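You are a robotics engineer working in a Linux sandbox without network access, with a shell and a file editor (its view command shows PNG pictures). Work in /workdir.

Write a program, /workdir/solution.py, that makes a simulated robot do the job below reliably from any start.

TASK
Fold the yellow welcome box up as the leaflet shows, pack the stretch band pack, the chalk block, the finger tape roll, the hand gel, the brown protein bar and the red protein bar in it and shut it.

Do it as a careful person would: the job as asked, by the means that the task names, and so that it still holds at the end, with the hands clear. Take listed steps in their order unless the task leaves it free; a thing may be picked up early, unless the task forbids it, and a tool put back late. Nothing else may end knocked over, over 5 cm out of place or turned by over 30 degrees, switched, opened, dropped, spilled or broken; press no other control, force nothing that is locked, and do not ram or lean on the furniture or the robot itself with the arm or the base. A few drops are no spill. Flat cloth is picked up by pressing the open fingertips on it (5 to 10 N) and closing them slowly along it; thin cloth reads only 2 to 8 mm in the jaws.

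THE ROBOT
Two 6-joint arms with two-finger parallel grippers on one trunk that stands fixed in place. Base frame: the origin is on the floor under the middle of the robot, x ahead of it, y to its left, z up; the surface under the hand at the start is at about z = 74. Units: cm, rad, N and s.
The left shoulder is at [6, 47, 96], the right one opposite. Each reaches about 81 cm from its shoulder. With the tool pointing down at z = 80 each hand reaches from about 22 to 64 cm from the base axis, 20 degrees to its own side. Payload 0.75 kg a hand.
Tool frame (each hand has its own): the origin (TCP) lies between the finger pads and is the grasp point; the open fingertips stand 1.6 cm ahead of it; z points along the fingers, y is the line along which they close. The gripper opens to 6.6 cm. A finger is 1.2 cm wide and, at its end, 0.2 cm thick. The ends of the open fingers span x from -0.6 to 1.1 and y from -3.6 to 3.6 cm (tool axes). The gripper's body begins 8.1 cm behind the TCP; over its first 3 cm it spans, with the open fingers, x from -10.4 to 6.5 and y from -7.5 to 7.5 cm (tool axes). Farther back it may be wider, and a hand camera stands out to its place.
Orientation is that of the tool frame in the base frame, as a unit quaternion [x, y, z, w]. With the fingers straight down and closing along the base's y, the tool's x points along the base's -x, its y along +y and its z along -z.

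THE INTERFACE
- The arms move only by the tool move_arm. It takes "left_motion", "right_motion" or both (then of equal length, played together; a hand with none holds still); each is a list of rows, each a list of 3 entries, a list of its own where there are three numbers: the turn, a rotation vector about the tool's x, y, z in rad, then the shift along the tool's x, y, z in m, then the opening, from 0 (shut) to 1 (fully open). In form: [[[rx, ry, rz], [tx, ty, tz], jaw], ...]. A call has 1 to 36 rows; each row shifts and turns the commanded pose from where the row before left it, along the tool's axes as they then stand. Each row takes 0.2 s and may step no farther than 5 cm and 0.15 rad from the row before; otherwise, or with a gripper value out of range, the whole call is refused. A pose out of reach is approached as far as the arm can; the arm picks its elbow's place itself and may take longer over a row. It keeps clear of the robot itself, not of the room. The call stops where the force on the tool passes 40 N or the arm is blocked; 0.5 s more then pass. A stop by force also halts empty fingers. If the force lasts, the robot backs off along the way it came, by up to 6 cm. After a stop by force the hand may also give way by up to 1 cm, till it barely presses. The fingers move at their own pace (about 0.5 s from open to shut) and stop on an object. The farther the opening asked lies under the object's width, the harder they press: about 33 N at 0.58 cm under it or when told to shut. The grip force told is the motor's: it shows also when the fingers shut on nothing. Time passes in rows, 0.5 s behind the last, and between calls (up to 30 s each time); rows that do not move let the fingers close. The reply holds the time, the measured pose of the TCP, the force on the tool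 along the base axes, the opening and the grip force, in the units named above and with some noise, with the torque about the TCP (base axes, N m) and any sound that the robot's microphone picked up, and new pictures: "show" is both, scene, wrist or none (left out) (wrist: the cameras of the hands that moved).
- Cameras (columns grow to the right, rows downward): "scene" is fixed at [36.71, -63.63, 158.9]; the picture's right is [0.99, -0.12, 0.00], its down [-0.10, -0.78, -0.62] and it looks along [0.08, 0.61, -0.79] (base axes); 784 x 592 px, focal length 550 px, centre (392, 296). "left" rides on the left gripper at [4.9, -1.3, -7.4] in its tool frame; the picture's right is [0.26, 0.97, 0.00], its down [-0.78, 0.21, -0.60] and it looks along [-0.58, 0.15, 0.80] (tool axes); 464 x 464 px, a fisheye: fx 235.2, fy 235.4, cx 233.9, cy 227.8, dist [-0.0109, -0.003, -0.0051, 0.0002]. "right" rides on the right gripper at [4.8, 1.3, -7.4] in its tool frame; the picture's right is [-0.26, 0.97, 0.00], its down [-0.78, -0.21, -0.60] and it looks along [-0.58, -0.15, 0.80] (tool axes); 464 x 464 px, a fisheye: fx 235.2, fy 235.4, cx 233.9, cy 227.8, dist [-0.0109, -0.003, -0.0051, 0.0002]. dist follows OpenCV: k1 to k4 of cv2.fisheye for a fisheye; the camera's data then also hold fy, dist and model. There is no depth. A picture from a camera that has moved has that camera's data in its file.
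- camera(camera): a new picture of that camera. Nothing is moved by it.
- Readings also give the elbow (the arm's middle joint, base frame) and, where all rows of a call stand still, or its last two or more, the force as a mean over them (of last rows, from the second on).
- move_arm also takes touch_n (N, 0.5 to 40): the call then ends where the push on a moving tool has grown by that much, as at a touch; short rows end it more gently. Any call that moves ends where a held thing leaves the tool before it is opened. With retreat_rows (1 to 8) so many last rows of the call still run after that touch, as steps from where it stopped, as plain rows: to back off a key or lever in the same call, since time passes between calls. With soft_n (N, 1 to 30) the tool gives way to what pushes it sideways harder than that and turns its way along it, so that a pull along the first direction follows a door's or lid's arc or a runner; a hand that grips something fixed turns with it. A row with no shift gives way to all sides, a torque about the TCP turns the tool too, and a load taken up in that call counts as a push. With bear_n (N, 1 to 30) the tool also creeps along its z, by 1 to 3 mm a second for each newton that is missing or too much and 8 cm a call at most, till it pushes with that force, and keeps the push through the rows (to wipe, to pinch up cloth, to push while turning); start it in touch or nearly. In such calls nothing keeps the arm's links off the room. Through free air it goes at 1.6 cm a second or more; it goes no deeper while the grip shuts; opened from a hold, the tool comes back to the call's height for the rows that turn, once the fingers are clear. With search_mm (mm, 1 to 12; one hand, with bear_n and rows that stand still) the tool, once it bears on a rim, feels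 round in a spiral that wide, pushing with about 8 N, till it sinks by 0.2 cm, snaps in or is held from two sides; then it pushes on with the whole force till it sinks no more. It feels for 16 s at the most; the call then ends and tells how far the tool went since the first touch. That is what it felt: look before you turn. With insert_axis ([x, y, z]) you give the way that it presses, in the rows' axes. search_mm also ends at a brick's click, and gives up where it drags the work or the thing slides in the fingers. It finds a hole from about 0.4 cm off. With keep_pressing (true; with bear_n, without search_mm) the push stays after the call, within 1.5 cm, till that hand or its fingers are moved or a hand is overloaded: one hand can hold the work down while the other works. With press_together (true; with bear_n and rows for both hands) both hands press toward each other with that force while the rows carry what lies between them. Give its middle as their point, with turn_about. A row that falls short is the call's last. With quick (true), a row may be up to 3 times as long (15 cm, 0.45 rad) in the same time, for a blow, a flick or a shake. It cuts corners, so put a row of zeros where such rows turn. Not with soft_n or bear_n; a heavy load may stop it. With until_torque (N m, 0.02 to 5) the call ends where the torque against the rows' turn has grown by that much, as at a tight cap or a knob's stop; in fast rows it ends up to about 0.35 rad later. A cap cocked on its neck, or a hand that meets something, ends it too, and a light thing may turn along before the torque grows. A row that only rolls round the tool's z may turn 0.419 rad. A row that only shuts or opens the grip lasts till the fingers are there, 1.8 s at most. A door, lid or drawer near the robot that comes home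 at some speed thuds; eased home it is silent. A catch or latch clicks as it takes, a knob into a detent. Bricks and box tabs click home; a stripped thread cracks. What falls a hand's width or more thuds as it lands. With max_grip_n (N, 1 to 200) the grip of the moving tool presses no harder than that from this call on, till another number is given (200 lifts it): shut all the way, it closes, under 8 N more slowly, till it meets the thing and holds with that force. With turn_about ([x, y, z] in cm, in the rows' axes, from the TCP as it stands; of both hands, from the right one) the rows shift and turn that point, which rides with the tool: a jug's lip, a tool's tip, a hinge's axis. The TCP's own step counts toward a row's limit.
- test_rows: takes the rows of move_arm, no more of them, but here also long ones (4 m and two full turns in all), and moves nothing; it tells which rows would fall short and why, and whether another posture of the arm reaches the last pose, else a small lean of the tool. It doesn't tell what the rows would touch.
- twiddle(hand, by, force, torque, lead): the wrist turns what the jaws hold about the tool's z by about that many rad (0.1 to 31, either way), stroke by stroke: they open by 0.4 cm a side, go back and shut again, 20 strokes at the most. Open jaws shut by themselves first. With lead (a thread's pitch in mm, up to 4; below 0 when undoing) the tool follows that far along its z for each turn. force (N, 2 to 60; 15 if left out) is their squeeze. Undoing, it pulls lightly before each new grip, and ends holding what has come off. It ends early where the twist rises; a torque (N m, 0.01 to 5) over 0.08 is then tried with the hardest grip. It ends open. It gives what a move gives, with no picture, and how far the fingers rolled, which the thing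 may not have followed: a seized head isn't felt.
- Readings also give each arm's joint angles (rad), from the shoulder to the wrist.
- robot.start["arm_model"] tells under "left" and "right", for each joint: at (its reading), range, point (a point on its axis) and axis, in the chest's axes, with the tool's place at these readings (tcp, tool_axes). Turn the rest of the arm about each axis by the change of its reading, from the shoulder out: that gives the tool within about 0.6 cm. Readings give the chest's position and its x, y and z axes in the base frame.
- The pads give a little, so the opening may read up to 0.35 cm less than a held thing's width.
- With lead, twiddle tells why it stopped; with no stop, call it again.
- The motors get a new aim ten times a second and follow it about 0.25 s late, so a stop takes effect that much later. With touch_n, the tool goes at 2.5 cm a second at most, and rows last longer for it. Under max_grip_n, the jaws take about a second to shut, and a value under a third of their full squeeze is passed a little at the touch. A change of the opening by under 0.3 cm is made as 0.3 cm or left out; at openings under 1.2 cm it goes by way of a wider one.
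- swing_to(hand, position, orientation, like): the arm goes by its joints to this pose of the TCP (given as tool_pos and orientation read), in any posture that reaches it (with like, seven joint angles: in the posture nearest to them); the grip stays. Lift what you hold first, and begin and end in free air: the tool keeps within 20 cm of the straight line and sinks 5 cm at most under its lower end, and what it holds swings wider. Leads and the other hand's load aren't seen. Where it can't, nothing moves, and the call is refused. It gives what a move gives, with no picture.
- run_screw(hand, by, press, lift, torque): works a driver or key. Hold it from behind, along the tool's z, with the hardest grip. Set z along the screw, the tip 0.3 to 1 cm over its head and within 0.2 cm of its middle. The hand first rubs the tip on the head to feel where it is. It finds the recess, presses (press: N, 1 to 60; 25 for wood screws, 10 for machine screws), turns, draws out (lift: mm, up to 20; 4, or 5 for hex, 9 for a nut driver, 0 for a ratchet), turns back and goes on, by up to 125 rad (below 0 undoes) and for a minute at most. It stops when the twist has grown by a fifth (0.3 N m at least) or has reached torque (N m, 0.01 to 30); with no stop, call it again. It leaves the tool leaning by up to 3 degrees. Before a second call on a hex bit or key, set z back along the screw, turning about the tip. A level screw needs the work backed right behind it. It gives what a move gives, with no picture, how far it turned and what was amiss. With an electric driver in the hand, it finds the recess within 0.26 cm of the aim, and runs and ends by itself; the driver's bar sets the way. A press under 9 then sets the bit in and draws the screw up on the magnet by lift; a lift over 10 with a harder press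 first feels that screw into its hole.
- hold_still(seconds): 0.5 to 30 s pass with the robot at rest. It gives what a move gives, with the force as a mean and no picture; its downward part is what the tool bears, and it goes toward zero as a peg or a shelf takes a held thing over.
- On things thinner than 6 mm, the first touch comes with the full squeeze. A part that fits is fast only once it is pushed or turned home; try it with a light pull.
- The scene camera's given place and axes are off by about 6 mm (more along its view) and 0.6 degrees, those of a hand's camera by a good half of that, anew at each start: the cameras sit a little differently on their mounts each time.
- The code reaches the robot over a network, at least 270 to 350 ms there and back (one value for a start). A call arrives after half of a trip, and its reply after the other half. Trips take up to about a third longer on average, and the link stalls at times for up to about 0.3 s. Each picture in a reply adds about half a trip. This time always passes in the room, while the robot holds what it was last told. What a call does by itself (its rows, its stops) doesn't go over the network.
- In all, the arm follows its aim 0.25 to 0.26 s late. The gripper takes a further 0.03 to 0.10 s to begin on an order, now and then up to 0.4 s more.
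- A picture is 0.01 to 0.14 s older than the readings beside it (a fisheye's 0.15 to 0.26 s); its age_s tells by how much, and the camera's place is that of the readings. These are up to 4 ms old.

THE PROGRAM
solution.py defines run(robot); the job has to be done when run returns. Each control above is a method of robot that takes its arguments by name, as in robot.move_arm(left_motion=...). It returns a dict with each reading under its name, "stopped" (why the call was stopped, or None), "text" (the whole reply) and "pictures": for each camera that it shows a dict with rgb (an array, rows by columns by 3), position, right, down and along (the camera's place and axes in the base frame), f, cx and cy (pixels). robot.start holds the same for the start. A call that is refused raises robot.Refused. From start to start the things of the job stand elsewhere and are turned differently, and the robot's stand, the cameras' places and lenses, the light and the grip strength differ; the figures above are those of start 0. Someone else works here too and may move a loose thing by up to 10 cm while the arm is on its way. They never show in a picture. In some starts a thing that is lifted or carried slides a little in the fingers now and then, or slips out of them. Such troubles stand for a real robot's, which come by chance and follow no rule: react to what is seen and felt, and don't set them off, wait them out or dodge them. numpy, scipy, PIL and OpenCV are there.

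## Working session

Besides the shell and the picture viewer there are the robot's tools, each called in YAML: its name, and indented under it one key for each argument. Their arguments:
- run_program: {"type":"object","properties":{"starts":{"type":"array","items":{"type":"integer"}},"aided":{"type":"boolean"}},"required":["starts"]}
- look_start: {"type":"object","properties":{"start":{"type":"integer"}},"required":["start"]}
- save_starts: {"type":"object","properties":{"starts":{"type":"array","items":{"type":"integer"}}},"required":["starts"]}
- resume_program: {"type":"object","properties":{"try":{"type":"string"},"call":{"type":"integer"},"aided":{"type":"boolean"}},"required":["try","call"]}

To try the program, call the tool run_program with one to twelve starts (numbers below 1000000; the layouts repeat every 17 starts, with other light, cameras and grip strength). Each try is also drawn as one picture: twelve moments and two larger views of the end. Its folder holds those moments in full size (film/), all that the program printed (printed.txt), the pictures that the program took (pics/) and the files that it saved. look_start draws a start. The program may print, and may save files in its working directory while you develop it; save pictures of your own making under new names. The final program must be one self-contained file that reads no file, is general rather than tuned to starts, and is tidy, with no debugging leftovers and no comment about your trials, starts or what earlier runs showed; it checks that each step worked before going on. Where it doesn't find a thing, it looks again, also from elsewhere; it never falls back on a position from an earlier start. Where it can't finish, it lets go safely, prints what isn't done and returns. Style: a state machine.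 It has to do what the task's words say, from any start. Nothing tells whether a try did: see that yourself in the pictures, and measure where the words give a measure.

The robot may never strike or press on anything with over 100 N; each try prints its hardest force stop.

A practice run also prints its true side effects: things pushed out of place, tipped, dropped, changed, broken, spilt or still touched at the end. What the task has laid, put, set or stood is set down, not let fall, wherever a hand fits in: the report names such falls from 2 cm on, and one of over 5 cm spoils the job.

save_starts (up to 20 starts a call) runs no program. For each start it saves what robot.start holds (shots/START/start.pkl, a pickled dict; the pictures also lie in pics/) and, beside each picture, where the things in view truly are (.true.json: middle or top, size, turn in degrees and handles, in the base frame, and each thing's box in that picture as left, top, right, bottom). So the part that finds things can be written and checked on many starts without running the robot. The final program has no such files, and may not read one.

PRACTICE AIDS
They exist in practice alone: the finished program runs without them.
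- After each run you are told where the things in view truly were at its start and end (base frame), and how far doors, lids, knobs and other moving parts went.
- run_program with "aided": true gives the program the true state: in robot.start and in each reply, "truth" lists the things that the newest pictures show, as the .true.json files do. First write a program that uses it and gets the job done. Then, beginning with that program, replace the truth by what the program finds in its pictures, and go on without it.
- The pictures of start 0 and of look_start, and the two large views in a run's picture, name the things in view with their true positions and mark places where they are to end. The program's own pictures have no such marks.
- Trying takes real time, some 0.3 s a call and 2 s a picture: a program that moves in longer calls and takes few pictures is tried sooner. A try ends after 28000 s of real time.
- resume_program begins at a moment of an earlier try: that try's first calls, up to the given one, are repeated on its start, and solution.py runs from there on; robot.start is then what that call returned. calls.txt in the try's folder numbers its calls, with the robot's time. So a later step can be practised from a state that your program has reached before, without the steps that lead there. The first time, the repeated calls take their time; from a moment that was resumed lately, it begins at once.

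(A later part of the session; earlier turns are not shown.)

```bash
cd /workdir && sed -n 330,610p dev/hands.py
```

```text
                   self.holder: [holding] * 3 + [bracing]}, step=0.7)
        self.go(arm, *[pose(angle, THRUST) for angle in np.linspace(4, peak, 5)], step=1.2)
        self.move({arm: [pose(22, THRUST / 2), pose(12, 0, 1.2)], self.holder: [holding]}, step=0.8)
        return felt

    def sweep_poses(self, arm, name, peak, along, tilt, lean, flip, count):
        """Poses in which the outer finger's pad gets under a flap's raised edge and takes it over to a peak angle."""
        hinge, rest = Hinge(self.box, name), self.box.folds[name]
        R, outer = hinge.tool(arm, -tilt, lean, flip)
        flush = 88 - tilt
        first = min(hinge.width * np.sin(np.radians(min(rest, 90))), 1.7)
        poses = []
        for angle in np.linspace(rest, peak, count):
            depth = max(first, np.interp(angle, (30, flush), (0.0, 1.7)))
            tip = hinge.point(along, hinge.width, angle, CARD / 2) - hinge.radial(max(angle, flush)) * depth
            push = hinge.radial(angle + 90) * hinge.torque(angle, rest) / (hinge.width - depth * (angle > flush))
            thrust = -hinge.radial(angle) * np.interp(angle, (30, 60), (4, 0)) - UP * 3 * (tip[2] < TABLE + 0.3)
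            poses.append(touching(R, tip, FULL_OPENING, outer, push + thrust))
        return [Pose(R, poses[0].p + hinge.out * 1.2, FULL_OPENING, poses[0].load * [0, 0, 1, 0, 0, 0])] + poses

    def fold_flap(self, arm, name, alongs, panel, peak, hold=31, press=0, dwell=0, slant=10):
        """Fold a flap about its level hinge to a peak angle, from which it springs back part of the way.

        The front wall is started at its rim, where two creases share the bend."""
        flat = bool(self.box.folds[name] < 20)
        if flat:
            self.note_folds(dict.fromkeys(ROLLED if name == 'front' else [name], 0.0))
        hinge = Hinge(self.box, name)
        first_hinge, first_peak = (Hinge(self.box, 'rim'), 43) if name == 'front' else (Hinge(self.box, name), 36)

        def poses(*option, count):
            return self.sweep_poses(arm, name, peak, *option, count)

        def all_poses(*option, count):
            first, *rest = poses(*option, count=count)
            return [first] + [self.edge_pose(arm, first_hinge, *option, first_peak)] * flat + rest

        def dislike(along, tilt, lean, flip):
            return alongs.index(along) / 10 + abs(tilt - slant) / 20 + lean / 100 - flip / 10

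        def unease(point, along, *_):
            edge, lift = hinge.point(along, hinge.width, 0), hinge.torque(90, 0) / hinge.width
            centre = self.box.own((point * hold - edge * lift) / (hold - lift))
            tipping = (PANELS[panel].normals @ centre[:2] - PANELS[panel].offsets).max()
            return abs((point - edge) @ hinge.axis) / 12 + max(0, tipping + 0.7)
        option = self.set_to_work(arm, product(alongs, (slant, 15), range(0, 46, 5), (1, -1)), all_poses, carried_by(name),
                                  dislike, panel, unease, hold)
        felt = np.zeros(3)
        if flat:
            first_hinge = Hinge(self.box, 'rim' if name == 'front' else name)
            felt = self.start_flap(arm, first_hinge, option, first_peak)
            self.note_folds({name: np.degrees(0.9 / hinge.width)} | ({'inner': 18} if name == 'front' else {}))
        way = [pose._replace(p=pose.p + felt) for pose in poses(*option, count=15)]
        self.go(arm, way[0], step=1.5)
        arm.relieve(17)
        self.go(arm, *way[1:], step=0.8)
        if press:
            self.go(arm, Pose(load=arm.load * (1 + press / np.linalg.norm(arm.load[:3]))))
        if dwell:
            self.rig.wait(dwell)
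        self.note_folds({name: max(self.box.folds[name], rest_after(peak))})
        self.go(arm, *[raised(pose, 0.3) for pose in poses(*option, count=5)[:0:-1]], step=1.5)
        self.lift(arm)

    def ear_poses(self, name, angles, z, flip):
        """Poses in which the jaws hold an ear by its top edge as it goes round its upright hinge."""
        hinge = Hinge(self.box.folded({PANELS[name].parent: 88}), name)
        return [with_tip_at(tool_axes(z, y=hinge.radial(angle + 90) * flip), 0.0, 0, hinge.point(0, 3.6, angle) + UP * 1.1)
                for angle in angles]

    def turn_ear(self, arm, name, peak):
        rest = self.box.folds[name]
        away = Hinge(self.box, name).middle - arm.kin.shoulder

        def poses(lean, flip, count):
            splayed, *way = self.ear_poses(name, [rest, *np.linspace(max(rest, 0), peak, count)], leaning(away, lean), flip)
            return [way[0]._replace(p=splayed.p, jaw=4.5)] + way
        lean, flip = self.set_to_work(arm, product(range(0, 16, 5), (-1, 1)), poses, carried_by(PANELS[name].parent),
                                      lambda lean, flip: lean / 12, 'base',
                                      lambda point, *_: np.linalg.norm(point - self.box.p) / 20, 28)
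        way = poses(lean, flip, count=13)
        self.go(arm, way[0], step=2)
        self.grip_card(arm, way[1], name)
        self.go(arm, *way[2:], step=1.0)
        self.rig.wait(10)
        self.note_folds({name: rest_after(peak)})
        back = self.ear_poses(name, np.linspace(peak, rest_after(peak), 6), leaning(away, lean), flip)
        self.go(arm, *back, back[-1]._replace(jaw=3.0), rest=2, step=1.5, max_grip_n=200)
        self.lift(arm)

    def grip_card(self, arm, pose, name):
        self.go(arm, pose, rest=3, max_grip_n=20)
        if not 0.1 < arm.opening < 0.8:
            raise Setback(f'the jaws miss the {name}')

    def roll_pose(self, arm, along, lean, total, thrust):
        """The inner finger stands the front wall up and rolls the inner wall over, the outer one behind the wall.

        It pushes close to the rim, so that the first of the rim's two creases takes its share of the bend."""
        front, rest = Hinge(self.box, 'front'), self.box.folds['front']
        wall = min(total, 90)
        box = self.box.folded({'front': wall, 'rim': min(total - wall, 90), 'inner': max(total - wall - 90, 0)})
        hinge, angle = Hinge(box, 'inner'), box.folds['inner']
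        R, outer = front.tool(arm, -np.interp(total, (120, 175), (32, 0)), lean)
        radius = np.interp(total, (50, 85, 130, 205, 243), (3.7, 0.3, 0.9, 0.9, 3.7))
        point, push = hinge.point(along, radius, angle, CARD / 2), hinge.radial(angle + 90)
        tip = tip_against(R, -outer, point, push, hinge.radial(angle), np.interp(total, (50, 80), (1.6, 0)))
        span = (front.middle - tip) @ front.out + np.interp(total, (170, 215), (1.3, 0.25))
        force = (-front.out * thrust * np.interp(total, (min(rest, 85), 91, 115), (0, 0.4, 1))
                 - UP * np.interp(total, (100, 130, 180, 205, 243), (0, 5, 10.5, 11.5, 8)))
        return with_tip_at(R, np.clip(span, 0, FULL_OPENING), -outer, tip, force)

    def stand_up_poses(self, arm, along, lean):
        """Poses in which the outer finger stands up a front wall that has been rolled once and has sprung open."""
        front, poses = Hinge(self.box, 'front'), []
        for angle, tilt, jaw in ((32, 45, 6.6), (50, 45, 6.6), (65, 40, 6.6), (80, 30, 6.0), (91, 25, 4.9), (91, 12, 4.7)):
            R, outer = front.tool(arm, -tilt, lean)
            poses.append(with_tip_at(R, jaw, outer, front.point(along, 4.3, angle, 0.3), front.radial(angle + 90) * 3 * (angle > 50)))
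        return poses

    def roll_front(self, arm):
        """Roll the front wall over the ears till its tabs catch in their slots.

        A first, firm stroke gives the rim its set. That pushes the ears in, so the hand eases off before it goes on."""
        def poses(along, lean, count):
            if self.box.folds['inner'] > 45:
                return self.stand_up_poses(arm, along, lean)
            return ([self.roll_pose(arm, along, lean, total, 5) for total in np.linspace(self.box.folds['front'] - 8, 180, count)]
                    + [self.roll_pose(arm, along, lean, *how) for how in ((160, 0), (140, -1), (155, 0.4), (170, 0.4), (185, 0.4))])
        option = self.set_to_work(arm, product((0, -2, 2), range(0, 21, 5)), poses, carried_by('front'),
                                  lambda along, lean: abs(along) / 10 + lean / 100, 'base',
                                  lambda point, along, _: np.abs((point - self.box(along, 0)) @ self.box.R) @ [1 / 8, 1 / 25, 0], 31)
        first, *way = poses(*option, count=20)
        self.go(arm, first)
        self.go(arm, *way, *[self.roll_pose(arm, *option, total, 0.4) for total in (197, 208)], step=0.9)
        if arm.held_up > 1.3:
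            raise Setback('the inner wall does not go down')
        self.lift(self.other(arm))
        self.rig.go(arm, *[self.roll_pose(arm, *option, total, 0) for total in (217, 225, 234, 243)], step=0.9)
        self.clamp_front(arm)

    def clamp_front(self, arm):
        """With the jaws astride the front wall: squeeze the inner wall upright, and let it slip down in an ever lighter grip."""
        hinge = Hinge(self.box, 'front')
        self.note_folds(ROLLED_UP)
        for _ in range(8):
            arm.rebase()
            tip = arm.p + arm.R[:, 2] * 1.6
            p = arm.p + hinge.out * ((hinge.middle - tip) @ hinge.out - 0.33) + UP * (TABLE + 1.3 - tip[2])
            self.rig.go(arm, Pose(p=p, jaw=arm.opening + 0.35 * (arm.jaw == 0), load=np.r_[-UP * 12, 0, 0, 0]), rest=2, step=0.4)
            arm.rebase()
            self.rig.go(arm, Pose(jaw=0.0), rest=6, max_grip_n=200)
            if arm.opening < 1.0:
                break
        arm.rebase()
        for grip, push in ((15, 20), (9, 15), (6, 12)):
            self.rig.go(arm, Pose(load=np.r_[-UP * push, 0, 0, 0]), rest=4, max_grip_n=grip)
        self.rig.go(arm, Pose(), Pose(jaw=FULL_OPENING), rest=1, max_grip_n=200)
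        self.lift(arm)

    def clamp_again(self, arm):
        self.straddle(arm, 'front', 2.0)
        self.clamp_front(arm)

    def rim_pose(self, arm, force=0.0):
        """The pose in which the shut fingertips lie across the rim of the front wall."""
        away = 2 * level(self.box(0, 8) - arm.kin.shoulder) - self.box.R[:, 1] * np.sign(arm.kin.shoulder[1])
        R = tool_axes(leaning(away, 5), x=-away)
        return with_tip_at(R, 0.0, 0, self.box(0, 8.1, 5.85), leaning(away, 2.5) * force)

    def press_rim(self, arm):
        """Press on the rim, so that the tabs go home."""
        self.travel(arm, above(self.rim_pose(arm), self.box))
        self.confirm(arm)
        pose = self.rim_pose(arm)
        self.go(arm, raised(pose, 1.2))
        self.rig.settle(arm)
        self.rig.go(arm, pose, self.rim_pose(arm, 22), step=0.5, rest=3)
        self.rig.go(arm, pose, raised(pose, 3))
        self.lift(arm)

    def pinch_poses(self, arm, angles, along, lean):
        """Poses in which the jaws hold the tuck flap as the lid and back wall rise by these angles."""
        poses = []
        for angle in angles:
            lid = min(angle * 0.6, 17)
            box = self.box.folded({'back': angle - lid * 0.75, 'lid': lid})
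            R, _ = Hinge(box.folded({'back': 0}), 'lid').tool(arm, angle + box.folds['tuck'] - 90, lean)
            poses.append(with_tip_at(R, 0.0, 0, Hinge(box, 'tuck').point(along, 2.6, box.folds['tuck'])))
        return poses

    def lid_poses(self, arm, states):
        """Poses in which the shut fingers push on the lid's outside, for back wall and lid angles and depths from its edge."""
        away = level(level(self.box(0, -10) - arm.kin.shoulder) + self.box.R[:, 1])
        poses = []
        for back, lid, depth in states:
            R = tool_axes(leaning(away, np.interp(back + lid, (40, 120), (35, 46))), x=-away)
            hinge = Hinge(self.box.folded({'back': back}), 'lid')
            point, push = hinge.point(0, hinge.width - depth, lid, CARD / 2), hinge.radial(lid + 90)
            tips = [tip_against(R, finger, point, push, hinge.radial(lid), depth) for finger in (-1, 1)]
            poses.append(with_tip_at(R, 0.0, 0, min(tips, key=lambda tip: tip @ push), push))
        return poses

    def behind(self, pose, distance):
        return Pose(pose.R, pose.p - self.box.R[:, 1] * distance, pose.jaw)

    def raise_back(self, arm):
        """Lift the lid by its tuck flap till a finger fits under it, then push it on till the back wall stands."""
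        def pinch(along, lean, count):
            way = self.pinch_poses(arm, np.linspace(0, 64, count), along, lean)
            return [way[0]._replace(jaw=5.0)] + way
        option = self.set_to_work(arm, product((0, 3), range(0, 31, 10)), pinch, carried_by('back'),
                                  lambda along, lean: along / 10 + lean / 100, 'base',
                                  lambda point, *_: np.linalg.norm(point - self.box(0, 3)) / 8, 16,
                                  self.box.folded({'back': 90, 'lid': 22}))
        if self.box.folds['back'] < 12:
            way = pinch(*option, count=9)
            self.go(arm, way[0]._replace(p=way[0].p - way[0].R[:, 2] * 4), way[0], step=2)
            self.grip_card(arm, way[1], 'tuck flap')
            self.go(arm, *way[2:], step=1.5)
            self.go(arm, *way[8:3:-1], way[4]._replace(jaw=5.0), rest=2, max_grip_n=200)
            self.note_folds({'back': 18, 'lid': 0})
            self.lift(arm)
        way = self.lid_poses(arm, [(10, 0, 1), (20, 2, 1.5), (30, 5, 2.5), (45, 8, 3.5), (60, 10, 6), (75, 12, 8), (88, 13, 8), (90, 17, 8)])
        self.travel(arm, self.behind(way[0], 6))
        self.go(arm, *way, step=1.5)
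        self.rig.wait(3)
        self.note_folds({'back': 45, 'lid': 0})
        self.go(arm, *way[:1:-1], self.behind(way[2], 7), step=2.5)

    def brace_pose(self, end, height):
        """The pose in which the open fingertips touch the front (1) or back (-1) wall from outside."""
        outward = self.box.R[:, 1] * end
        R = tool_axes(leaning(-outward, 47), x=outward)
        return Pose(R, self.box(0, end * 8.8, height) - R @ np.array([-0.1, 0, 1.6]), FULL_OPENING)

    def corner_pose(self, lid, tuck, push=0.0, hover=0.0):
        """The pose in which one fingertip lies on the lid and the other on the tuck flap, astride their crease."""
        hinge = Hinge(self.box.folded({'back': 90, 'lid': lid}), 'tuck')
        upper, lower = hinge.point(0, -2.6, 0, CARD / 2 + hover), hinge.point(0, 2.6, tuck, CARD / 2)
        R = tool_axes(np.cross(unit(upper - lower), hinge.axis), x=-self.box.R[:, 0])
        force = hinge.radial(tuck + 90) * push + hinge.up * (hover < 0.5)
        return Pose(R, (upper + lower) / 2 - R @ lowest_corner(R), np.linalg.norm(upper - lower), np.r_[force, 0, 0, 0])

    def tuck_lid_in(self, front, rear):
        """One hand brings the lid over; the other takes it by its corner and leads the tuck flap in behind the front wall."""
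        self.travel(front, self.behind(raised(self.brace_pose(1, 3.2), 6), -2))
        self.confirm(front)
        brace = self.brace_pose(1, 3.2)
        self.go(front, self.behind(brace, -1), self.behind(brace, -0.1), step=1.5)
        low = min(self.box.folds['back'] - 10, 28)
        way = self.lid_poses(rear, [(low, 0, 2.5), (45, 8, 3.5), (60, 18, 5), (75, 28, 6), (86, 38, 7), (90, 48, 7), (90, 55, 8), (90, 61, 8)])
        self.travel(rear, self.behind(way[0], 6))
        self.note_folds({'back': 90, 'lid': 61})
        self.go(rear, *way, step=1.5)
        tuck = self.box.folds['tuck']
        corner = self.corner_pose(62, tuck, hover=0.8)
        self.go(front, self.behind(raised(brace, 3), -5), self.behind(raised(corner, 3), -9), self.behind(raised(corner, 3), -2))
        self.go(front, corner, self.corner_pose(65, tuck + 4, 0.5, 0.3), step=1)
        brace = self.brace_pose(-1, 1.5)
        self.go(rear, self.behind(raised(way[-1], 2), 6), self.behind(raised(brace, 5), 5), self.behind(brace, 2))
        self.go(rear, brace, step=0.7)
        states = [(66, 90, 2.5), (67, 112, 5), (73, 112, 5), (79, 112, 5), (81, 85, 0)]
        way = [self.corner_pose(*state) for state in states]
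        self.go(front, *way, self.behind(raised(way[-1], 1), -2), self.behind(raised(way[-1], 5), -3), step=0.6)
        self.note_folds({'back': 88, 'lid': 83, 'tuck': 90})
        self.go(rear, self.behind(brace, 3), self.behind(raised(brace, 9), 7))

    def press_lid(self, arm):
        """Press the lid down with one finger till the other one rests on the front wall; tells whether it got there."""
        def pose(force=0.0):
            return touching(tool_axes(-UP, x=-self.box.R[:, 0]), self.box(0, 6.7, 5.8), 3.0, force=-UP * force)
        self.travel(arm, above(pose(), self.box))
        self.go(arm, raised(pose(), 2.6))
        self.go(arm, pose(), pose(8), step=0.6, rest=2)
        down = arm.held_up < 0.9
        self.note_folds({'back': 88, 'lid': 92})
        self.lift(arm)
        return down
```

```bash
cd /workdir && cat dev/packer.py dev/things.py dev/bench.py
```

```text
LOOKOUTS = ((-6, 25), (9, 25), (0, 2), (-10, 12), (15, 12), (0, 33), (19, 24), (16, 0), (-14, 0))


class Packer(Folder):
    """Finding the things, and carrying them into the box."""

    def __init__(self, robot):
        super().__init__(robot)
        self.overviews, self.first_places, self.last_held, self.waiting = {}, {}, {}, {}
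        self.packed = []
        self.set_down = None

    def seen_again(self, view, thing, lying, misfit):
        return next((seen for seen in patches(view, thing, lying.p[2], misfit) if apart(seen.p, lying.p) < 2.0), None)

    def supports(self, point):
        """The heights at which a thing may lie flat at this place, the lowest first."""
        u, v, _ = self.box.own(point)
        return [TABLE] if abs(u) > 10.6 or abs(v) > 8.6 else [TABLE + CARD, TABLE + CARD + LAYER]

    def lookouts(self):
        """Where to look for a thing, in the box's axes: in front of the box, around and in it, and on the way to the strips."""
        yield from LOOKOUTS
        for (_, first, _), part in product(self.bench.strips, (0.6, 1.1)):
            yield tuple(self.box.own(first)[:2] * part)

    def overview(self, spot):
        if spot not in self.overviews:
            self.overviews[spot] = self.view_down(self.nearer(self.box(*spot)), self.box(*spot), 17)
        return self.overviews[spot]

    def seek(self, thing):
        """Look for a thing, first where it was left; closer pictures must agree.

        One that has been handled may have fallen askew, and then looks less like itself."""
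        handled = thing in self.last_held
        left_at = self.last_held[thing] if handled else self.waiting.get(thing)
        spots = [] if left_at is None else [tuple(self.box.own(left_at)[:2])]
        for spot in (*spots, *self.lookouts()):
            close = handled and spot in spots
            with suppress(OutOfReach):
                for rough in patches(self.overview(spot), thing, TABLE + handled, 4.5 if close else 2.0 + handled)[:2]:
                    if close and apart(rough.p, left_at) > 14:
                        continue
                    lying, views = (self.range_on if handled else self.look_closer)(self.nearer(rough.p), thing, rough)
                    if lying:
                        return lying, [*views, *self.overviews.values()]
        raise Setback(f'the {thing.name} is not to be seen')

    def view_over(self, arm, point):
        return self.view_down(arm, point * [1, 1, 0] + UP * TABLE - level(point - arm.kin.shoulder) * 4, 15)

    def look_closer(self, arm, thing, rough):
        for aside in (0, 4, -4):
            view = self.view_over(arm, rough.p + self.box.R[:, 1] * aside)
            lying = self.seen_again(view, thing, rough, 1.2)
            if lying:
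                return lying, [view]
        return None, []

    def range_on(self, arm, thing, rough):
        """Where a thing lies and how high, from two pictures."""
        middle = rough.p - self.box.R[:, 1] * 4 * (len(self.supports(rough.p)) > 1)
        views = [self.view_over(arm, middle + self.box.R[:, 0] * aside) for aside in (5, -5)]
        pairs = [pair for floor in TABLE + np.arange(-0.4, 5, 0.2)
                 for pair in product(*[patches(view, thing, floor, 5.0) for view in views])
                 if max(apart(seen.p, rough.p) for seen in pair) < 3.5]
        pair = min(pairs, key=lambda pair: apart(pair[0].p, pair[1].p) + (pair[0].misfit + pair[1].misfit) / 10, default=None)
        if pair is None or apart(pair[0].p, pair[1].p) > 1.0:
            return None, views
        lying = min(pair, key=lambda seen: seen.misfit)._replace(p=(pair[0].p + pair[1].p) / 2)
        for floor in self.supports(lying.p):
            if abs(lying.p[2] - floor) < 0.7 or lying.p[2] < floor < TABLE + 1:
                return lying._replace(p=np.r_[lying.p[:2], floor]), views
        return lying, views

    def room_beside(self, box, lying, thing):
        """How wide the gap is between a box and a thing outside it, and the way from the thing to the box."""
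        middle = box.own(lying.p)
        way = box.R @ np.r_[middle[:2].clip([-10.8, -8.8], [10.8, 8.8]) - middle[:2], 0]
        half = np.abs(unit(way) @ spin(UP, lying.heading))[:2] @ thing.size[:2] / 2
        return np.linalg.norm(way) - half, unit(way)

    def make_room(self, thing, lying):
        """Slide the box away from a thing that lies too close to it, or back if it is far from its place."""
        home = flat_box(*self.bench.packing_place, self.box.folds)
        goal = self.box if self.lies_near(self.bench.packing_place, 6.5) else home
        gap, way = self.room_beside(goal, lying, thing)
        if self.supports(lying.p) == [TABLE] and gap < 3.2:
            aside = goal.p + way * (4.5 - gap) - home.p
            goal = flat_box(*(home.p + unit(aside) * min(np.linalg.norm(aside), 5.5))[:2], goal.yaw, goal.folds)
        if apart(goal.p, self.box.p) < 1.2:
            return False
        self.haul(goal)
        self.overviews.clear()
        return True

    def free_spot(self, thing, lying, first, last):
        """The first place between two points where the table is bare and no other thing waits."""
        along, (length, width, _) = unit(last - first), thing.size
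        outline = np.array([along * u * length + np.cross(UP, along) * v * width for u, v in product((-0.5, 0, 0.5), (-0.6, 0.6))])
        room = Room([self.overview(tuple(self.box.own(first + (last - first) / 5)[:2].round()))], self.box, thing, lying)
        for way in np.arange(length / 2, apart(first, last) - length / 2, 0.25):
            spot = first + along * way
            taken = any(apart(spot, p) < (length + other.size[0]) / 2 + 2.1 for other, p in self.waiting.items())
            if not taken and room.clearance(room.low, spot + outline).min() > 0:
                return Lying(spot, np.degrees(np.arctan2(along[1], along[0])))
        raise OutOfReach('a strip is full')

    def put_aside(self, thing, lying, views):
        """Take a thing to the nearer arm's strip, or to the other if that one has no room or its arm no grasp."""
        for name, first, last in sorted(self.bench.strips, key=lambda strip: strip[0] != self.nearer(lying.p).name):
            arm = getattr(self, name)
            try:
                goal = self.free_spot(thing, lying, first, last)
                grasp = self.choose_grasp(arm, thing, lying, views, goal)
            except OutOfReach:
                continue
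            self.carry(arm, thing, lying, grasp, goal)
            seen, _ = self.look_closer(arm, thing, goal)
            if seen is None:
                raise Setback(f'the {thing.name} does not lie where it was put')
            self.first_places[thing], self.waiting[thing] = seen, seen.p
            del self.last_held[thing]
            return
        raise Setback(f'there is no place for the {thing.name} to wait')

    def carry_poses(self, thing, lying, goal, turn, flip, lean, righting, play, shift):
        """The poses at which a thing is taken and let go: at a goal on the table, or else at its place in the box."""
        return [grasp_pose(lying, turn, lean, min(thing.size[1] + play, FULL_OPENING), shift),
                grasp_pose(goal or slot_in(self.box, thing), flip, lean - righting, thing.size[1] + 0.6, shift)]

    def choose_grasp(self, arm, thing, lying, views, goal=None):
        room, poses = Room(views, self.box, thing, lying), partial(self.carry_poses, thing, lying, goal)

        def dislike(turn, flip, lean, righting, play, shift):
            pick = poses(turn, flip, lean, righting, play, shift)[0]
            roll = 1 + level(pick.R[:, 0]) @ level(pick.p - arm.kin.shoulder)
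            body = balls(arm, [pick])[0]
            fingers, hand = room.for_fingers(body[:FINGER_BALL_COUNT]), body[FINGER_BALL_COUNT:][:6]
            sunk = np.minimum(-room.for_hand(hand), TABLE + 9 - hand[:, 2] + hand[:, 3])
            lengthwise = abs(np.sin(np.radians(turn))) * (lying.misfit > 1.5)
            return (abs(lean - 10) / 40 + roll / 3 + (roll > 1.6) / 2 + flip / 360 - play * 1.4 + abs(shift) / 2.5 + 2 * lengthwise
                    + righting / 30 - min(*fingers, 0.5) / 2 - min(*fingers[:2], 0) * 2 + max(*sunk, 0) / 2)
        shifts = np.array([0, -0.2, 0.2, -0.39, 0.39]) * thing.size[0] if thing.symmetry == 180 else [0]
        options = product(range(0, 360, thing.symmetry), (0, 180), range(-30, 36, 5), (0, 12, 22) if goal else (0,), (1.5, 0.8), shifts)
        leeway = max(0, -self.bench.elbow_room(np.r_[lying.p[:2], TABLE, 4][None]))
        return choose(dislike, candidates(arm, options, poses, self.box, leeway=leeway))

    def carry(self, arm, thing, lying, grasp, goal=None):
        def poses():
            return self.carry_poses(thing, lying, goal, *grasp)
        self.first_places.setdefault(thing, lying)
        self.travel(arm, above(poses()[0], self.box))
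        seen = self.still_there(arm, thing, lying)
        if seen.misfit < lying.misfit * 2 + 1:
            twist = (seen.heading - lying.heading + thing.symmetry / 2) % thing.symmetry - thing.symmetry / 2
            lying = Lying(seen.p, lying.heading + twist * (thing.symmetry >= 90), lying.misfit)
        pick, put = poses()
        self.pick_up(arm, thing, lying, pick)
        if abs(arm.opening - thing.size[1]) > 0.6 or lying.p[2] not in self.supports(lying.p):
            self.lay_flat(arm, thing, min(lying.p[2] - self.supports(lying.p)[0], 2.5))
            raise Setback(f'the {thing.name} lay askew')
        self.travel(arm, above(put, self.box)._replace(jaw=0.0))
        view = self.view(arm)
        if abs(arm.opening - thing.size[1]) > 0.8:
            raise Setback(f'the {thing.name} has slipped out of the jaws')
        if goal is None:
            self.locate(view)
        put = poses()[1]
        self.set_down = (arm, thing, put._replace(p=put.p - self.slide(arm, view, thing, pick, lying)))
        self.put_down()

    def still_there(self, arm, thing, lying):
        seen = self.seen_again(self.view(arm), thing, lying, max(lying.misfit * 2 + 3, 5.0 * (thing in self.last_held)))
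        if seen is None:
            raise Setback(f'the {thing.name} has moved')
        return seen

    def pick_up(self, arm, thing, lying, pose):
        self.hover(arm, pose)
        self.still_there(arm, thing, lying)
        self.last_held.setdefault(thing, pose.p)
        for stage in (raised(pose, 0.7), pose):
            self.go(arm, stage, step=0.9)
            if arm.held_up > 0.65:
                raise Setback(f'a finger does not get down beside the {thing.name}')
        self.go(arm, Pose(jaw=0.0), rest=3, max_grip_n=thing.squeeze)
        self.set_down = (arm, thing, pose)
        if not thing.size[2] - 0.6 < arm.opening < thing.size[1] + 1.0:
            raise Setback(f'the jaws miss the {thing.name}')

    def lay_flat(self, arm, thing, hang):
        """Put a thing that hangs askew in the jaws back where it first lay; if it is held on edge, the hand tilts to tip it over."""
        on_edge = arm.opening < thing.size[1] - 0.6

        def poses(turn, bank):
            R, p, jaw, _ = grasp_pose(self.first_places[thing], turn, 0, FULL_OPENING)
            R = spin(R[:, 0], bank) @ R
            return [Pose(R, p + UP * (1.5 * on_edge + hang / 2) + level(R[:, 2]) * thing.size[1] / 2 * on_edge, jaw)]
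        option = choose(lambda *option: (poses(*option)[0].R[:, 0] - poses(*option)[0].R[:, 2]) @ (U + V) / 2,
                        candidates(arm, product((0, 180), (-42, 42) if on_edge else (0,)), poses, self.box))
        pose = poses(*option)[0]._replace(jaw=0.0)
        self.go(arm, raised(above(Pose(*arm.aim, 0.0), self.box), hang))
        self.travel(arm, raised(above(pose, self.box), hang))
        self.set_down = (arm, thing, pose)
        self.put_down(FULL_OPENING)

    def slide(self, arm, view, thing, pick, lying):
        """How far a held thing has slid along the jaws."""
        held = arm.p + arm.R @ ((lying.p - pick.p) @ pick.R)
        along = level(arm.R[:, 0])
        for seen in patches(view, thing, held[2], 0.8)[:1]:
            if 0.8 < np.linalg.norm(seen.p - held) < 3:
                return along * ((seen.p - held) @ along)
        return np.zeros(3)

    def hover(self, arm, pose):
        self.go(arm, above(pose, self.box), above(pose, self.box, 0.4))
        self.rig.settle(arm)

    def put_down(self, play=0.7):
        """Set what the jaws hold down at the place meant for it, and let go."""
        arm, thing, pose = self.set_down
        pose = pose._replace(jaw=0.0)
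        if arm.opening > 1 and np.linalg.norm(arm.p - pose.p) > 1:
            if apart(arm.p, pose.p) > 4 or arm.lost:
                self.travel(arm, above(pose, self.box))
            self.hover(arm, pose)
            self.go(arm, pose, step=0.9)
        self.set_down, self.last_held[thing] = None, arm.p
        self.rig.go(arm, Pose(jaw=min(arm.opening + play, FULL_OPENING)), rest=1)
        self.rig.go(arm, above(Pose(*arm.aim), self.box), Pose(jaw=FULL_OPENING), step=2, max_grip_n=200)

    def is_packed(self, arm, thing):
        """Whether a thing lies at its place, and clear of where the lid's wings come down."""
        slot = slot_in(self.box, thing)
        for look in (partial(self.view, arm), partial(self.view_over, self.left, slot.p - self.box.R[:, 1] * 4)):
            for seen in patches(look(), thing, slot.p[2], 1.5):
                u, v, _ = (seen.p - slot.p) @ self.box.R
                if abs(u) < 1.3 and abs(v) < 1.8 and abs(thing.slot[0] + u) + thing.size[1] / 2 < 9.5:
                    return True
        return False


Thing = namedtuple('Thing', 'name size squeeze symmetry slot looks')
Lying = namedtuple('Lying', 'p heading misfit', defaults=(0.0,))
LAYER = 2.3
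THINGS = [
    Thing('stretch band pack', (8.2, 4.6, 2.1), 9, 180, (-0.3, -2.6, 0.0, -90),
          lambda red, blue, light: (red < -0.3) & (blue < -0.03) & (blue > 0.75 * red)),
    Thing('chalk block', (5.2, 5.2, 2.3), 9, 90, (-6.0, -1.0, 0.0, 0),
          lambda red, blue, light: (np.abs(red + 0.1) < 0.12) & (np.abs(blue - 0.22) < 0.125) & (light > -0.75)),
    Thing('finger tape roll', (4.9, 4.9, 2.4), 7, 15, (6.1, -1.0, 0.0, 0),
          lambda red, blue, light: (red < -0.15) & (blue > 0.3 - 0.2 * red)),
    Thing('hand gel', (5.7, 3.3, 2.0), 7, 180, (-0.3, -2.2, LAYER, -90),
          lambda red, blue, light: (red < -0.28) & (blue > 0.0) & (blue < 0.15 - 0.2 * red)),
    Thing('brown protein bar', (9.8, 3.1, 1.8), 4, 180, (-5.9, -1.2, LAYER, -90),
          lambda red, blue, light: (red > 0.11) & (red < 0.55) & (np.abs(blue + 0.08) < 0.25) & (light < -0.45)),
    Thing('red protein bar', (9.8, 3.1, 1.8), 4, 180, (5.7, -1.2, LAYER, -90),
          lambda red, blue, light: (red > 0.4) & (blue > 0.1))]


def patches(view, thing, floor, tolerance):
    """Patches of the thing's colour as places where it may lie, the one that best fits its size first.

    Print and glare may split the patch of a long thing, so neighbouring patches are also tried together."""
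    mask = (thing.looks(*np.moveaxis(view.tint, -1, 0)) & (view.light > 18)).astype(np.uint8)
    mask = cv2.morphologyEx(mask, cv2.MORPH_OPEN, np.ones((3, 3), np.uint8))
    mask = cv2.morphologyEx(mask, cv2.MORPH_CLOSE, np.ones((5, 5), np.uint8))
    blobs = [blob for blob in cv2.findContours(mask, cv2.RETR_EXTERNAL, cv2.CHAIN_APPROX_NONE)[0] if cv2.contourArea(blob) > 60]
    halves = [pair for pair in combinations(blobs, 2) if thing.symmetry == 180
              and sum(map(cv2.contourArea, pair)) > 0.4 * cv2.contourArea(cv2.convexHull(np.vstack(pair)))]
    found = []
    for outline in blobs + [np.vstack(pair) for pair in halves]:
        rays = view.rays(outline[:, 0].astype(float))
        if rays[:, 2].max() > -0.35:
            continue
        shadows = [cv2.convexHull((view.eye + rays * (z - view.eye[2]) / rays[:, 2:])[:, :2].astype(np.float32))
                   for z in (floor, floor + thing.size[2])]
        area, footprint = cv2.intersectConvexConvex(*shadows)
        if area < 3:
            continue
        centre, sides, heading = cv2.minAreaRect(footprint)
        full = np.prod(sides) * (np.pi / 4 if thing.symmetry < 90 else 1)
        misfit = abs(max(sides) - thing.size[0]) / 2 + abs(min(sides) - thing.size[1]) + 3 * abs(area / full - 1)
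        found.append(Lying(np.array([*centre, floor]), heading + 90 * (sides[1] > sides[0]), misfit))
    return sorted((lying for lying in found if lying.misfit < tolerance), key=lambda lying: lying.misfit)


def cover(mask, view, thing, lying, rim):
    reach = np.array(thing.size) * [0.5, 0.5, 1] + [rim, 0.5, 0]
    corners = (np.array(list(product((-1, 1), (-1, 1), (0, 1)))) * reach) @ spin(UP, lying.heading).T + lying.p
    cv2.fillConvexPoly(mask, cv2.convexHull(view.project(corners).astype(np.int32)), 1)


class Room:
    """What some views show to be free around a thing that is to be picked up."""

    def __init__(self, views, box, thing, lying):
        self.views, self.floor, self.bare, self.low = views, lying.p[2], [], []
        for view in views:
            card = (view.card > 0.5) & (cv2.dilate(silhouette(view, box, PANELS), np.ones((15, 15), np.uint8)) > 0)
            mask = ((np.abs(view.tint[..., :2]).max(-1) < 0.13) & (view.tint[..., 2] > -0.8) | card).astype(np.uint8)
            cover(mask, view, thing, lying, 0.5)
            self.bare.append(self.distances(mask, 5))
            for other in THINGS:
                for seen in patches(view, other, TABLE, 1.5):
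                    cover(mask, view, other, seen, 1.7)
            self.low.append(self.distances(mask, 9))

    @staticmethod
    def distances(mask, speck):
        mask = cv2.morphologyEx(mask, cv2.MORPH_CLOSE, np.ones((speck, speck), np.uint8))
        return cv2.distanceTransform(mask, cv2.DIST_L2, 3) - cv2.distanceTransform(1 - mask, cv2.DIST_L2, 3)

    def clearance(self, maps, points):
        return np.max([np.where(view.shows(view.project(points)), view.sample(distance, view.project(points)[None])[0], -30)
                       * np.linalg.norm(points - view.eye, axis=1) / view.focal[0] for view, distance in zip(self.views, maps)], 0)

    def under(self, body):
        return np.c_[body[:, :2], np.full(len(body), self.floor)]

    def for_fingers(self, body):
        """How much bare table or card there is around the place under each of some balls."""
        return self.clearance(self.bare, self.under(body)) - body[:, 3]

    def for_hand(self, body):
        """How far some balls are from anything that may be taller than the things to pack."""
        return np.maximum(self.clearance(self.low, self.under(body)), self.clearance(self.low, body[:, :3])) - body[:, 3]


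def slot_in(box, thing):
    u, v, z, heading = thing.slot
    return Lying(box(u, v, CARD + z), box.yaw + heading)


def grasp_pose(lying, turn, lean, jaw, shift=0.0):
    """The jaws across a thing, their tips just over what it lies on, leant and shifted along it."""
    ahead = spin(UP, lying.heading + turn) @ U
    R = tool_axes(leaning(ahead, lean), x=-ahead)
    return Pose(R, lying.p + ahead * shift + UP * 0.65 - R @ (FINGER_TIP.mean(0) * [1, 0, 1]), jaw)


class Bench:
    """How the table lies before the robot, and where on it the work is done. Its own x runs away from its near edge.

    The stations give for each fold the arm that makes it, and the card's place (x, y, yaw) at which both hands reach it.
    The left and the right hand slide the open card with a fingertip each on the drag spots, given in the card's axes.
    Where the card needs the room of the things to pack, these wait on strips: an arm, and two ends in the table's axes."""
    NEAR_EDGE, WALL, MIDDLE = 25.5, 96.0, np.array([43.0, -2.5, TABLE])
    LEAFLET_FRONT, LEAFLET_END = 64.0, -19.0

    def __init__(self, turn, origin, drag_spots, stations, strips=(), turning_place=None):
        self.R, self.origin = spin(UP, turn), np.array([*origin, 0.0])
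        self.stations = {name: (arm, place) for place, folds in stations.items() for name, arm in folds.items()}
        self.strips = [(arm, *(self.origin + self.R @ (*end, TABLE) for end in ends)) for arm, *ends in strips]
        self.drag_spots, self.turning_place = drag_spots, turning_place
        self.packing_place = self.stations['back'][1]

    def own(self, points):
        return (points - self.origin) @ self.R

    def bears(self, point):
        return self.own(point)[0] > self.NEAR_EDGE + 1.5

    def elbow_room(self, body):
        """How far some balls stay from the wall behind the table, and from where the leaflet may stand, leaning back."""
        x, y, z = self.own(body[:, :3]).T
        off_leaflet = np.maximum(self.LEAFLET_FRONT + 0.5 * (z - TABLE) - x, self.LEAFLET_END - y)
        return (np.minimum(off_leaflet, self.WALL - x) - body[:, 3]).min()


SQUARE = Bench(0, (0, 0), [(-2, 12), (0, -22)], {
    (42.5, -5, -18): {'far side': 'right', 'near side': 'left'},
    (40.3, -4.8, 11): {'far back ear': 'right', 'near back ear': 'right', 'far front ear': 'left', 'near front ear': 'left',
                       'front': 'left', 'rim': 'left'},
    (42, 7, -3): {'tuck': 'right', 'far wing': 'right'},
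    (43.5, 7.6, 3.5): {'near wing': 'right'},
    (41, 3.5, 0): {'back': 'right'}})
ACROSS_CORNER = Bench(-45, (-0.7, 6.4), [(-4, 16), (8, -15.5)], {
    (41, -15, -31): {'far side': 'right', 'near side': 'left'},
    (41.3, -11.7, -31): {'far back ear': 'right', 'near back ear': 'right'},
    (36, -14, -35): {'far front ear': 'right', 'near front ear': 'left'},
    (36.2, -10.3, -18): {'front': 'left'},
    (37, -3.5, 4): {'rim': 'left'},
    (45.3, -2.8, -30): {'tuck': 'right'},
    (53.7, -17, -105): {'far wing': 'right', 'near wing': 'left'},
    (38.2, -2.8, -5): {'back': 'right'}},
    strips=[('right', (68, -29.5), (94, -29.5)), ('left', (29.3, 41), (29.3, 76))], turning_place=(53, -11, -60))
BENCHES = (SQUARE, ACROSS_CORNER)
```

```bash
cd /workdir && cat dev/plan.py && cat st.sh sh.sh pk.sh mk.sh fin.sh && cat t_aside.py && ls runs | tail -20
```

```text
ARM_REACH = 60.2
WRIST = 20.0
ENOUGH, TOO_TIGHT = 1.5, -0.6
FINGER_BALLS = np.array([[0.3, 0.4, 0.0, 0.7], [0.2, 0.9, -1.6, 1.2], [0, 1.4, -3.7, 1.8], [0, 1.6, -6.0, 2.2]])
BODY_BALLS = np.array([[0, y, -8.9, 2.7] for y in (-5.7, -2.9, 0, 2.9, 5.7)]
                      + [[4.9, 0, -8.3, 2.5], [-5, 0, -12.3, 2.3], [-8.2, 0, -11, 3.1],
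                         [0, 0, -13, 3.8], [0, 0, -17, 3.4], [0, 0, -WRIST, 3.7]])
TIP_BALLS = 4
BEHIND_BOX = 14.0


def balls(arm, poses):
    """Balls (x, y, z, radius) that wrap the hand and forearm in each pose; those at the fingertips come first."""
    out = []
    for R, p, jaw, _ in poses:
        finger = FINGER_BALLS + [0, jaw / 2, 0, 0]
        hand = np.vstack([np.stack([finger, finger * [1, -1, 1, 1]], 1).reshape(-1, 4), BODY_BALLS])
        hand[:, :3] = hand[:, :3] @ R.T + p
        span = hand[-1, :3] - arm.kin.shoulder
        rise = np.sqrt(max(ARM_REACH ** 2 - span @ span, 0)) / 2
        toward_elbow = unit(UP * rise - span / 2)
        out.append(np.vstack([hand] + [np.r_[hand[-1, :3] + toward_elbow * d, 3.2] for d in (6, 12, 18)]))
    return np.array(out)


def gap_between(a, b):
    a, b = a.reshape(-1, 4), b.reshape(-1, 4)
    return (np.linalg.norm(a[:, None, :3] - b[:, :3], axis=-1) - a[:, None, 3] - b[:, 3]).min()


def gap_to_hand(body, arm):
    return gap_between(body, balls(arm, [Pose(*arm.aim, arm.jaw)]))


def gap_to_box(body, box, skip=()):
    body, gap = body.reshape(-1, 4), np.inf
    for name, (R, t) in box.frames.items():
        panel = PANELS[name]
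        if name not in skip and box.heights[name] > TABLE + 0.8:
            own = (body[:, :3] - t) @ R
            beside = (own[:, :2] @ panel.normals.T - panel.offsets).max(1).clip(0)
            gap = min(gap, (np.hypot(beside, own[:, 2] - CARD / 2) - body[:, 3]).min() - CARD / 2)
    return gap


def upper_part(body):
    return body[:, TIP_BALLS:].reshape(-1, 4)


def elbow_room(arm, pose):
    return arm.bench.elbow_room(upper_part(balls(arm, [pose])))


def margins(arm, poses, box, skip=(), leeway=0.0):
    """What is to spare, in cm, in reach and toward the table, the robot's stand, the leaflet and the box."""
    body = balls(arm, poses)
    upper = upper_part(body)
    wrists = np.array([p - R[:, 2] * WRIST for R, p, _, _ in poses])
    off_stand = np.hypot((upper[:, 0] - STAND_FRONT).clip(0), (upper[:, 2] - STAND_TOP).clip(0))
    return np.array([(ARM_REACH - np.linalg.norm(wrists - arm.kin.shoulder, axis=1).max() - 1.0) * 0.7,
                     (upper[:, 2] - upper[:, 3]).min() - TABLE,
                     (off_stand - upper[:, 3]).min(),
                     arm.bench.elbow_room(upper) + leeway,
                     gap_to_box(body, box, skip)])


def followable(arm, poses):
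    q = arm.kin.solve(*poses[0][:2])[0]
    for R, p, _, load in poses:
        q, miss = arm.kin.inverse(R, p, q)
        if miss > 0.02 or q[1] + max(arm.give(q, load)[1], 0.02) > 1.16 or q[4] < 0.22 or abs(q[5]) > 2.98:
            return False
    return True


class Candidate:
    """One way for an arm to do something; its poses are worked out and checked only when asked for."""

    def __init__(self, arm, option, poses_of, box, limits):
        self.arm, self.option, self.poses_of, self.box, self.limits = arm, option, poses_of, box, limits

    @cached_property
    def poses(self):
        return self.poses_of(*self.option)

    @cached_property
    def spare(self):
        ends = self.poses[::max(1, len(self.poses) - 1)]
        approach = [above(pose, self.box, part) for pose in ends for part in (0.25, 0.6)]
        return margins(self.arm, self.poses + approach, self.box, **self.limits).min()

    @cached_property
    def body(self):
        return balls(self.arm, self.poses + [above(pose, self.box) for pose in self.poses])

    @cached_property
    def followable(self):
        return followable(self.arm, self.poses)


def candidates(arm, options, poses_of, box, **limits):
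    return [Candidate(arm, option, poses_of, box, limits) for option in options]


def choose(dislike, *groups):
    """One candidate from each group: the least disliked ones that leave enough room, to each other as well."""
    best, best_rating = None, -np.inf
    rated = [(dislike(*(value for one in team for value in one.option)), team) for team in product(*groups)]
    for cost, team in sorted(rated, key=lambda entry: entry[0]):
        needed = max(best_rating + cost, TOO_TIGHT)
        if needed >= ENOUGH:
            break
        if all(one.spare > needed for one in team):
            spare = min([one.spare for one in team] + [gap_between(a.body, b.body) - 1.5 for a, b in combinations(team, 2)])
            if spare > needed and all(one.followable for one in team):
                best, best_rating = team, min(spare, ENOUGH) - cost
    if best is None:
        raise OutOfReach('a place is out of reach')
    return [value for one in best for value in one.option]


def above(pose, box, part=1.0, top=0.0):
    """The pose drawn up, and a little back along the fingers, till they clear the box and a height."""
    lowest = min((pose.p + pose.R @ lowest_corner(pose.R, y))[2] for y in (-3.3, 3.3))
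    rise = max(0.0, max(TABLE + 6, box.top, top) + 2.5 - lowest) * part
    slant = pose.R[:, 2] * [1, 1, 0]
    return Pose(pose.R, pose.p + (UP - slant * min(1.0, 0.3 / max(np.linalg.norm(slant), 1e-6))) * rise, pose.jaw)


def way_over(arm, first, last, box):
    """Poses that lead over the box from one pose to another, drawn in toward the shoulder where the leaflet is in the way."""
    over_lid = (box.own(first.p)[1] < -BEHIND_BOX) != (box.own(last.p)[1] < -BEHIND_BOX)
    top = max(box.heights.values()) * over_lid
    start, goal = above(first, box, top=top), above(last, box, top=top)
    q0, q1 = arm.kin.inverse(start.R, start.p, arm.q)[0], arm.kin.solve(goal.R, goal.p)[0]
    least = min(1.0, elbow_room(arm, start), elbow_room(arm, goal)) - 0.5

    def stages(spacing):
        return [above(Pose(*arm.kin.forward(q0 + (q1 - q0) * t), last.jaw), box, top=top)
                for t in np.linspace(0, 1, 3 + int(np.abs(q1 - q0).max() / spacing))[1:-1]]

    def drawn_in(pose):
        while elbow_room(arm, pose) < least and apart(pose.p, arm.kin.shoulder) > 23:
            pose = pose._replace(p=pose.p - level(pose.p - arm.kin.shoulder) + UP * (pose.p[2] < STAND_TOP + 5))
        return pose
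    clear = all(elbow_room(arm, pose) >= least for pose in stages(0.09))
    return [start, *(stages(0.27) if clear else map(drawn_in, stages(0.09))), goal, last]


class Hinge:
    """A panel's hinge as it lies in the room: out points along the unfolded panel, up the way it folds."""

    def __init__(self, box, name):
        panel = PANELS[name]
        R, t = box.frames[panel.parent]
        self.middle, self.axis, self.out, self.up = R @ panel.pivot + t, R @ panel.axis, R @ panel.out, R @ UP
        self.width = {'front': 11.2, 'rim': 6.0}.get(name, panel.width)
        self.length = np.ptp(panel.outline @ panel.axis[:2])

    def radial(self, degrees):
        return spin(self.axis, degrees) @ self.out

    def point(self, along, radius, degrees, behind=0.0):
        """A point beside the panel's back when it is folded by so many degrees."""
        return self.middle + self.axis * along + self.radial(degrees) * radius - self.radial(degrees + 90) * behind

    def tool(self, arm, tilt, lean, flip=1):
        """Jaws across a level hinge, leant along it away from the shoulder and tilted about it; and the outer finger."""
        away = self.axis * np.sign(self.axis @ (self.middle - arm.kin.shoulder))
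        R = spin(self.axis, tilt) @ tool_axes(leaning(away, lean), x=-away * flip)
        return R, np.sign(R[:, 1] @ self.out)

    def torque(self, degrees, rest):
        """About what the crease resists with, in N cm."""
        return CREASE_TORQUE * self.length * np.clip((degrees - rest) / (18 + 0.6 * max(rest, 0)), 0, 1)


CREASE_TORQUE = 1.1


def rest_after(peak):
    return 0.63 * (peak - 10)


FINGER_TIP = np.array([[-0.1, 0.0, 1.6], [0.95, 0.0, 1.6], [0.95, 0.2, 1.6], [-0.1, 0.2, 1.6]])
FINGER_TAPER = np.array([[-0.3, 0.0, -1], [0.14, 0.0, -1], [0.14, 0.5, -1], [-0.3, 0.5, -1]])


def tip_against(R, finger, point, push, edgeward, depth):
    """Where a fingertip's middle lies when the finger, so deep inside a panel's free edge, pushes on it at a point."""
    mirror = np.array([1, finger, 1])
    corners = ((FINGER_TIP - FINGER_TIP.mean(0)) * mirror) @ R.T
    taper = (FINGER_TAPER * mirror) @ R.T
    hull = np.vstack([corners, corners + taper * (depth / (taper @ edgeward).clip(0.6))[:, None]])
    return point - push * (hull @ push).max()


def with_tip_at(R, jaw, finger, tip, force=(0, 0, 0)):
    reach = R @ ((FINGER_TIP.mean(0) + [0, jaw / 2, 0]) * [1, finger, 1])
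    return Pose(R, tip - reach, float(jaw), np.r_[force, np.cross(reach, force)])
#!/bin/bash
# one line per try: troubles and roll results
for d in runs/$1*; do python3 - "$d" <<'P'
import sys,re
d=sys.argv[1]; L=open(d+'/dbg.txt').read().split('\n'); out=[]; mark=''
for l in L:
    if 'MARK' in l: mark=l.split()[2]
    g=lambda k:(re.findall(r' %s=(-?\d+)'%k,l) or ['-'])[0]
    if ' V ' in l and mark=='raise_front' and "'front'" in l: out.append('s%s/%s'%(g('fs'),g('ns')))
    if ' V ' in l and mark.startswith('roll_front') and "'inner'" in l: out.append('f%s r%s i%s'%(g('front'),g('rim'),g('inner')))
    if 'heard' in l and 'click' in l: out.append('%dx click@%s'%(l.count('click'),mark[:4]))
    if l.startswith('!!') and 'packed and shut' not in l: out.append('['+l[3:75]+']')
print(d[5:],' '.join(out),re.findall(r't=\d+',' '.join(L))[-1])
P
done
#!/bin/bash
cut -c1-${3:-210} runs/$1*/dbg.txt | sed 's/ [fn][bf]e=[-0-9]*//g; s/ [fn]s=[0-9]*//g' | grep -v 'set_to_work [lr]' | head -${2:-40}
#!/bin/bash
sed -n '/MARK pack[0-9]* /,/MARK finish/p' runs/$1*/dbg.txt | sed 's/ [fn][bf]e=[-0-9]*//g; s/ [fn]s=[0-9]*//g' | grep -v "^#[0-9]*   V\|tuck_lid\|press_lid\|MARK\|let_go\|op 6.[56][0-9] $" | awk '/put_down|pick_up|straddle|haul/{ if ($0 !~ /F \[[^]]*[0-9][0-9]\.\]/) next } /  I /{ if ($4!="None" && $5!="None" && $0 !~ /None T/) {if (seen[$3 $(NF-1) $(NF-4)]++) next} } {print}' | cut -c1-${2:-150}
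#!/bin/bash
# usage: mk.sh [python lines for the debug build]
cd /workdir/dev; cat motion.py box.py sight.py plan.py things.py bench.py hands.py packer.py job.py dbg.py > ../solution.py; printf '%s\n' "$@" >> ../solution.py; python3 -m py_compile ../solution.py; date
#!/bin/bash
cd /workdir/dev; cat motion.py box.py sight.py plan.py things.py bench.py hands.py packer.py job.py > ../solution.py; python3 -m py_compile ../solution.py; wc ../solution.py; date
import pickle,sys
exec(open('sol_dbg.py').read())
class Dummy:
    start={}
    class Refused(Exception): pass
run=sys.argv[1]; job=resume(Dummy(),run,sys.argv[2]); h=job.hands
L={r.get('n',0):r for r in pickle.load(open(f'runs/{run}/log.pkl','rb'))}
def vw(n,arm):
    arm.read(L[n]); return arm.view(L[n]['pictures'][arm.name])
115_start6
116_start6
117_start6
118_start6
119_start6
120_start6
121_start6
122_start6
123_start180
123_start181
123_start182
123_start183
123_start184
123_start185
123_start186
123_start187
123_start23
123_start40
123_start57
123_start74
```

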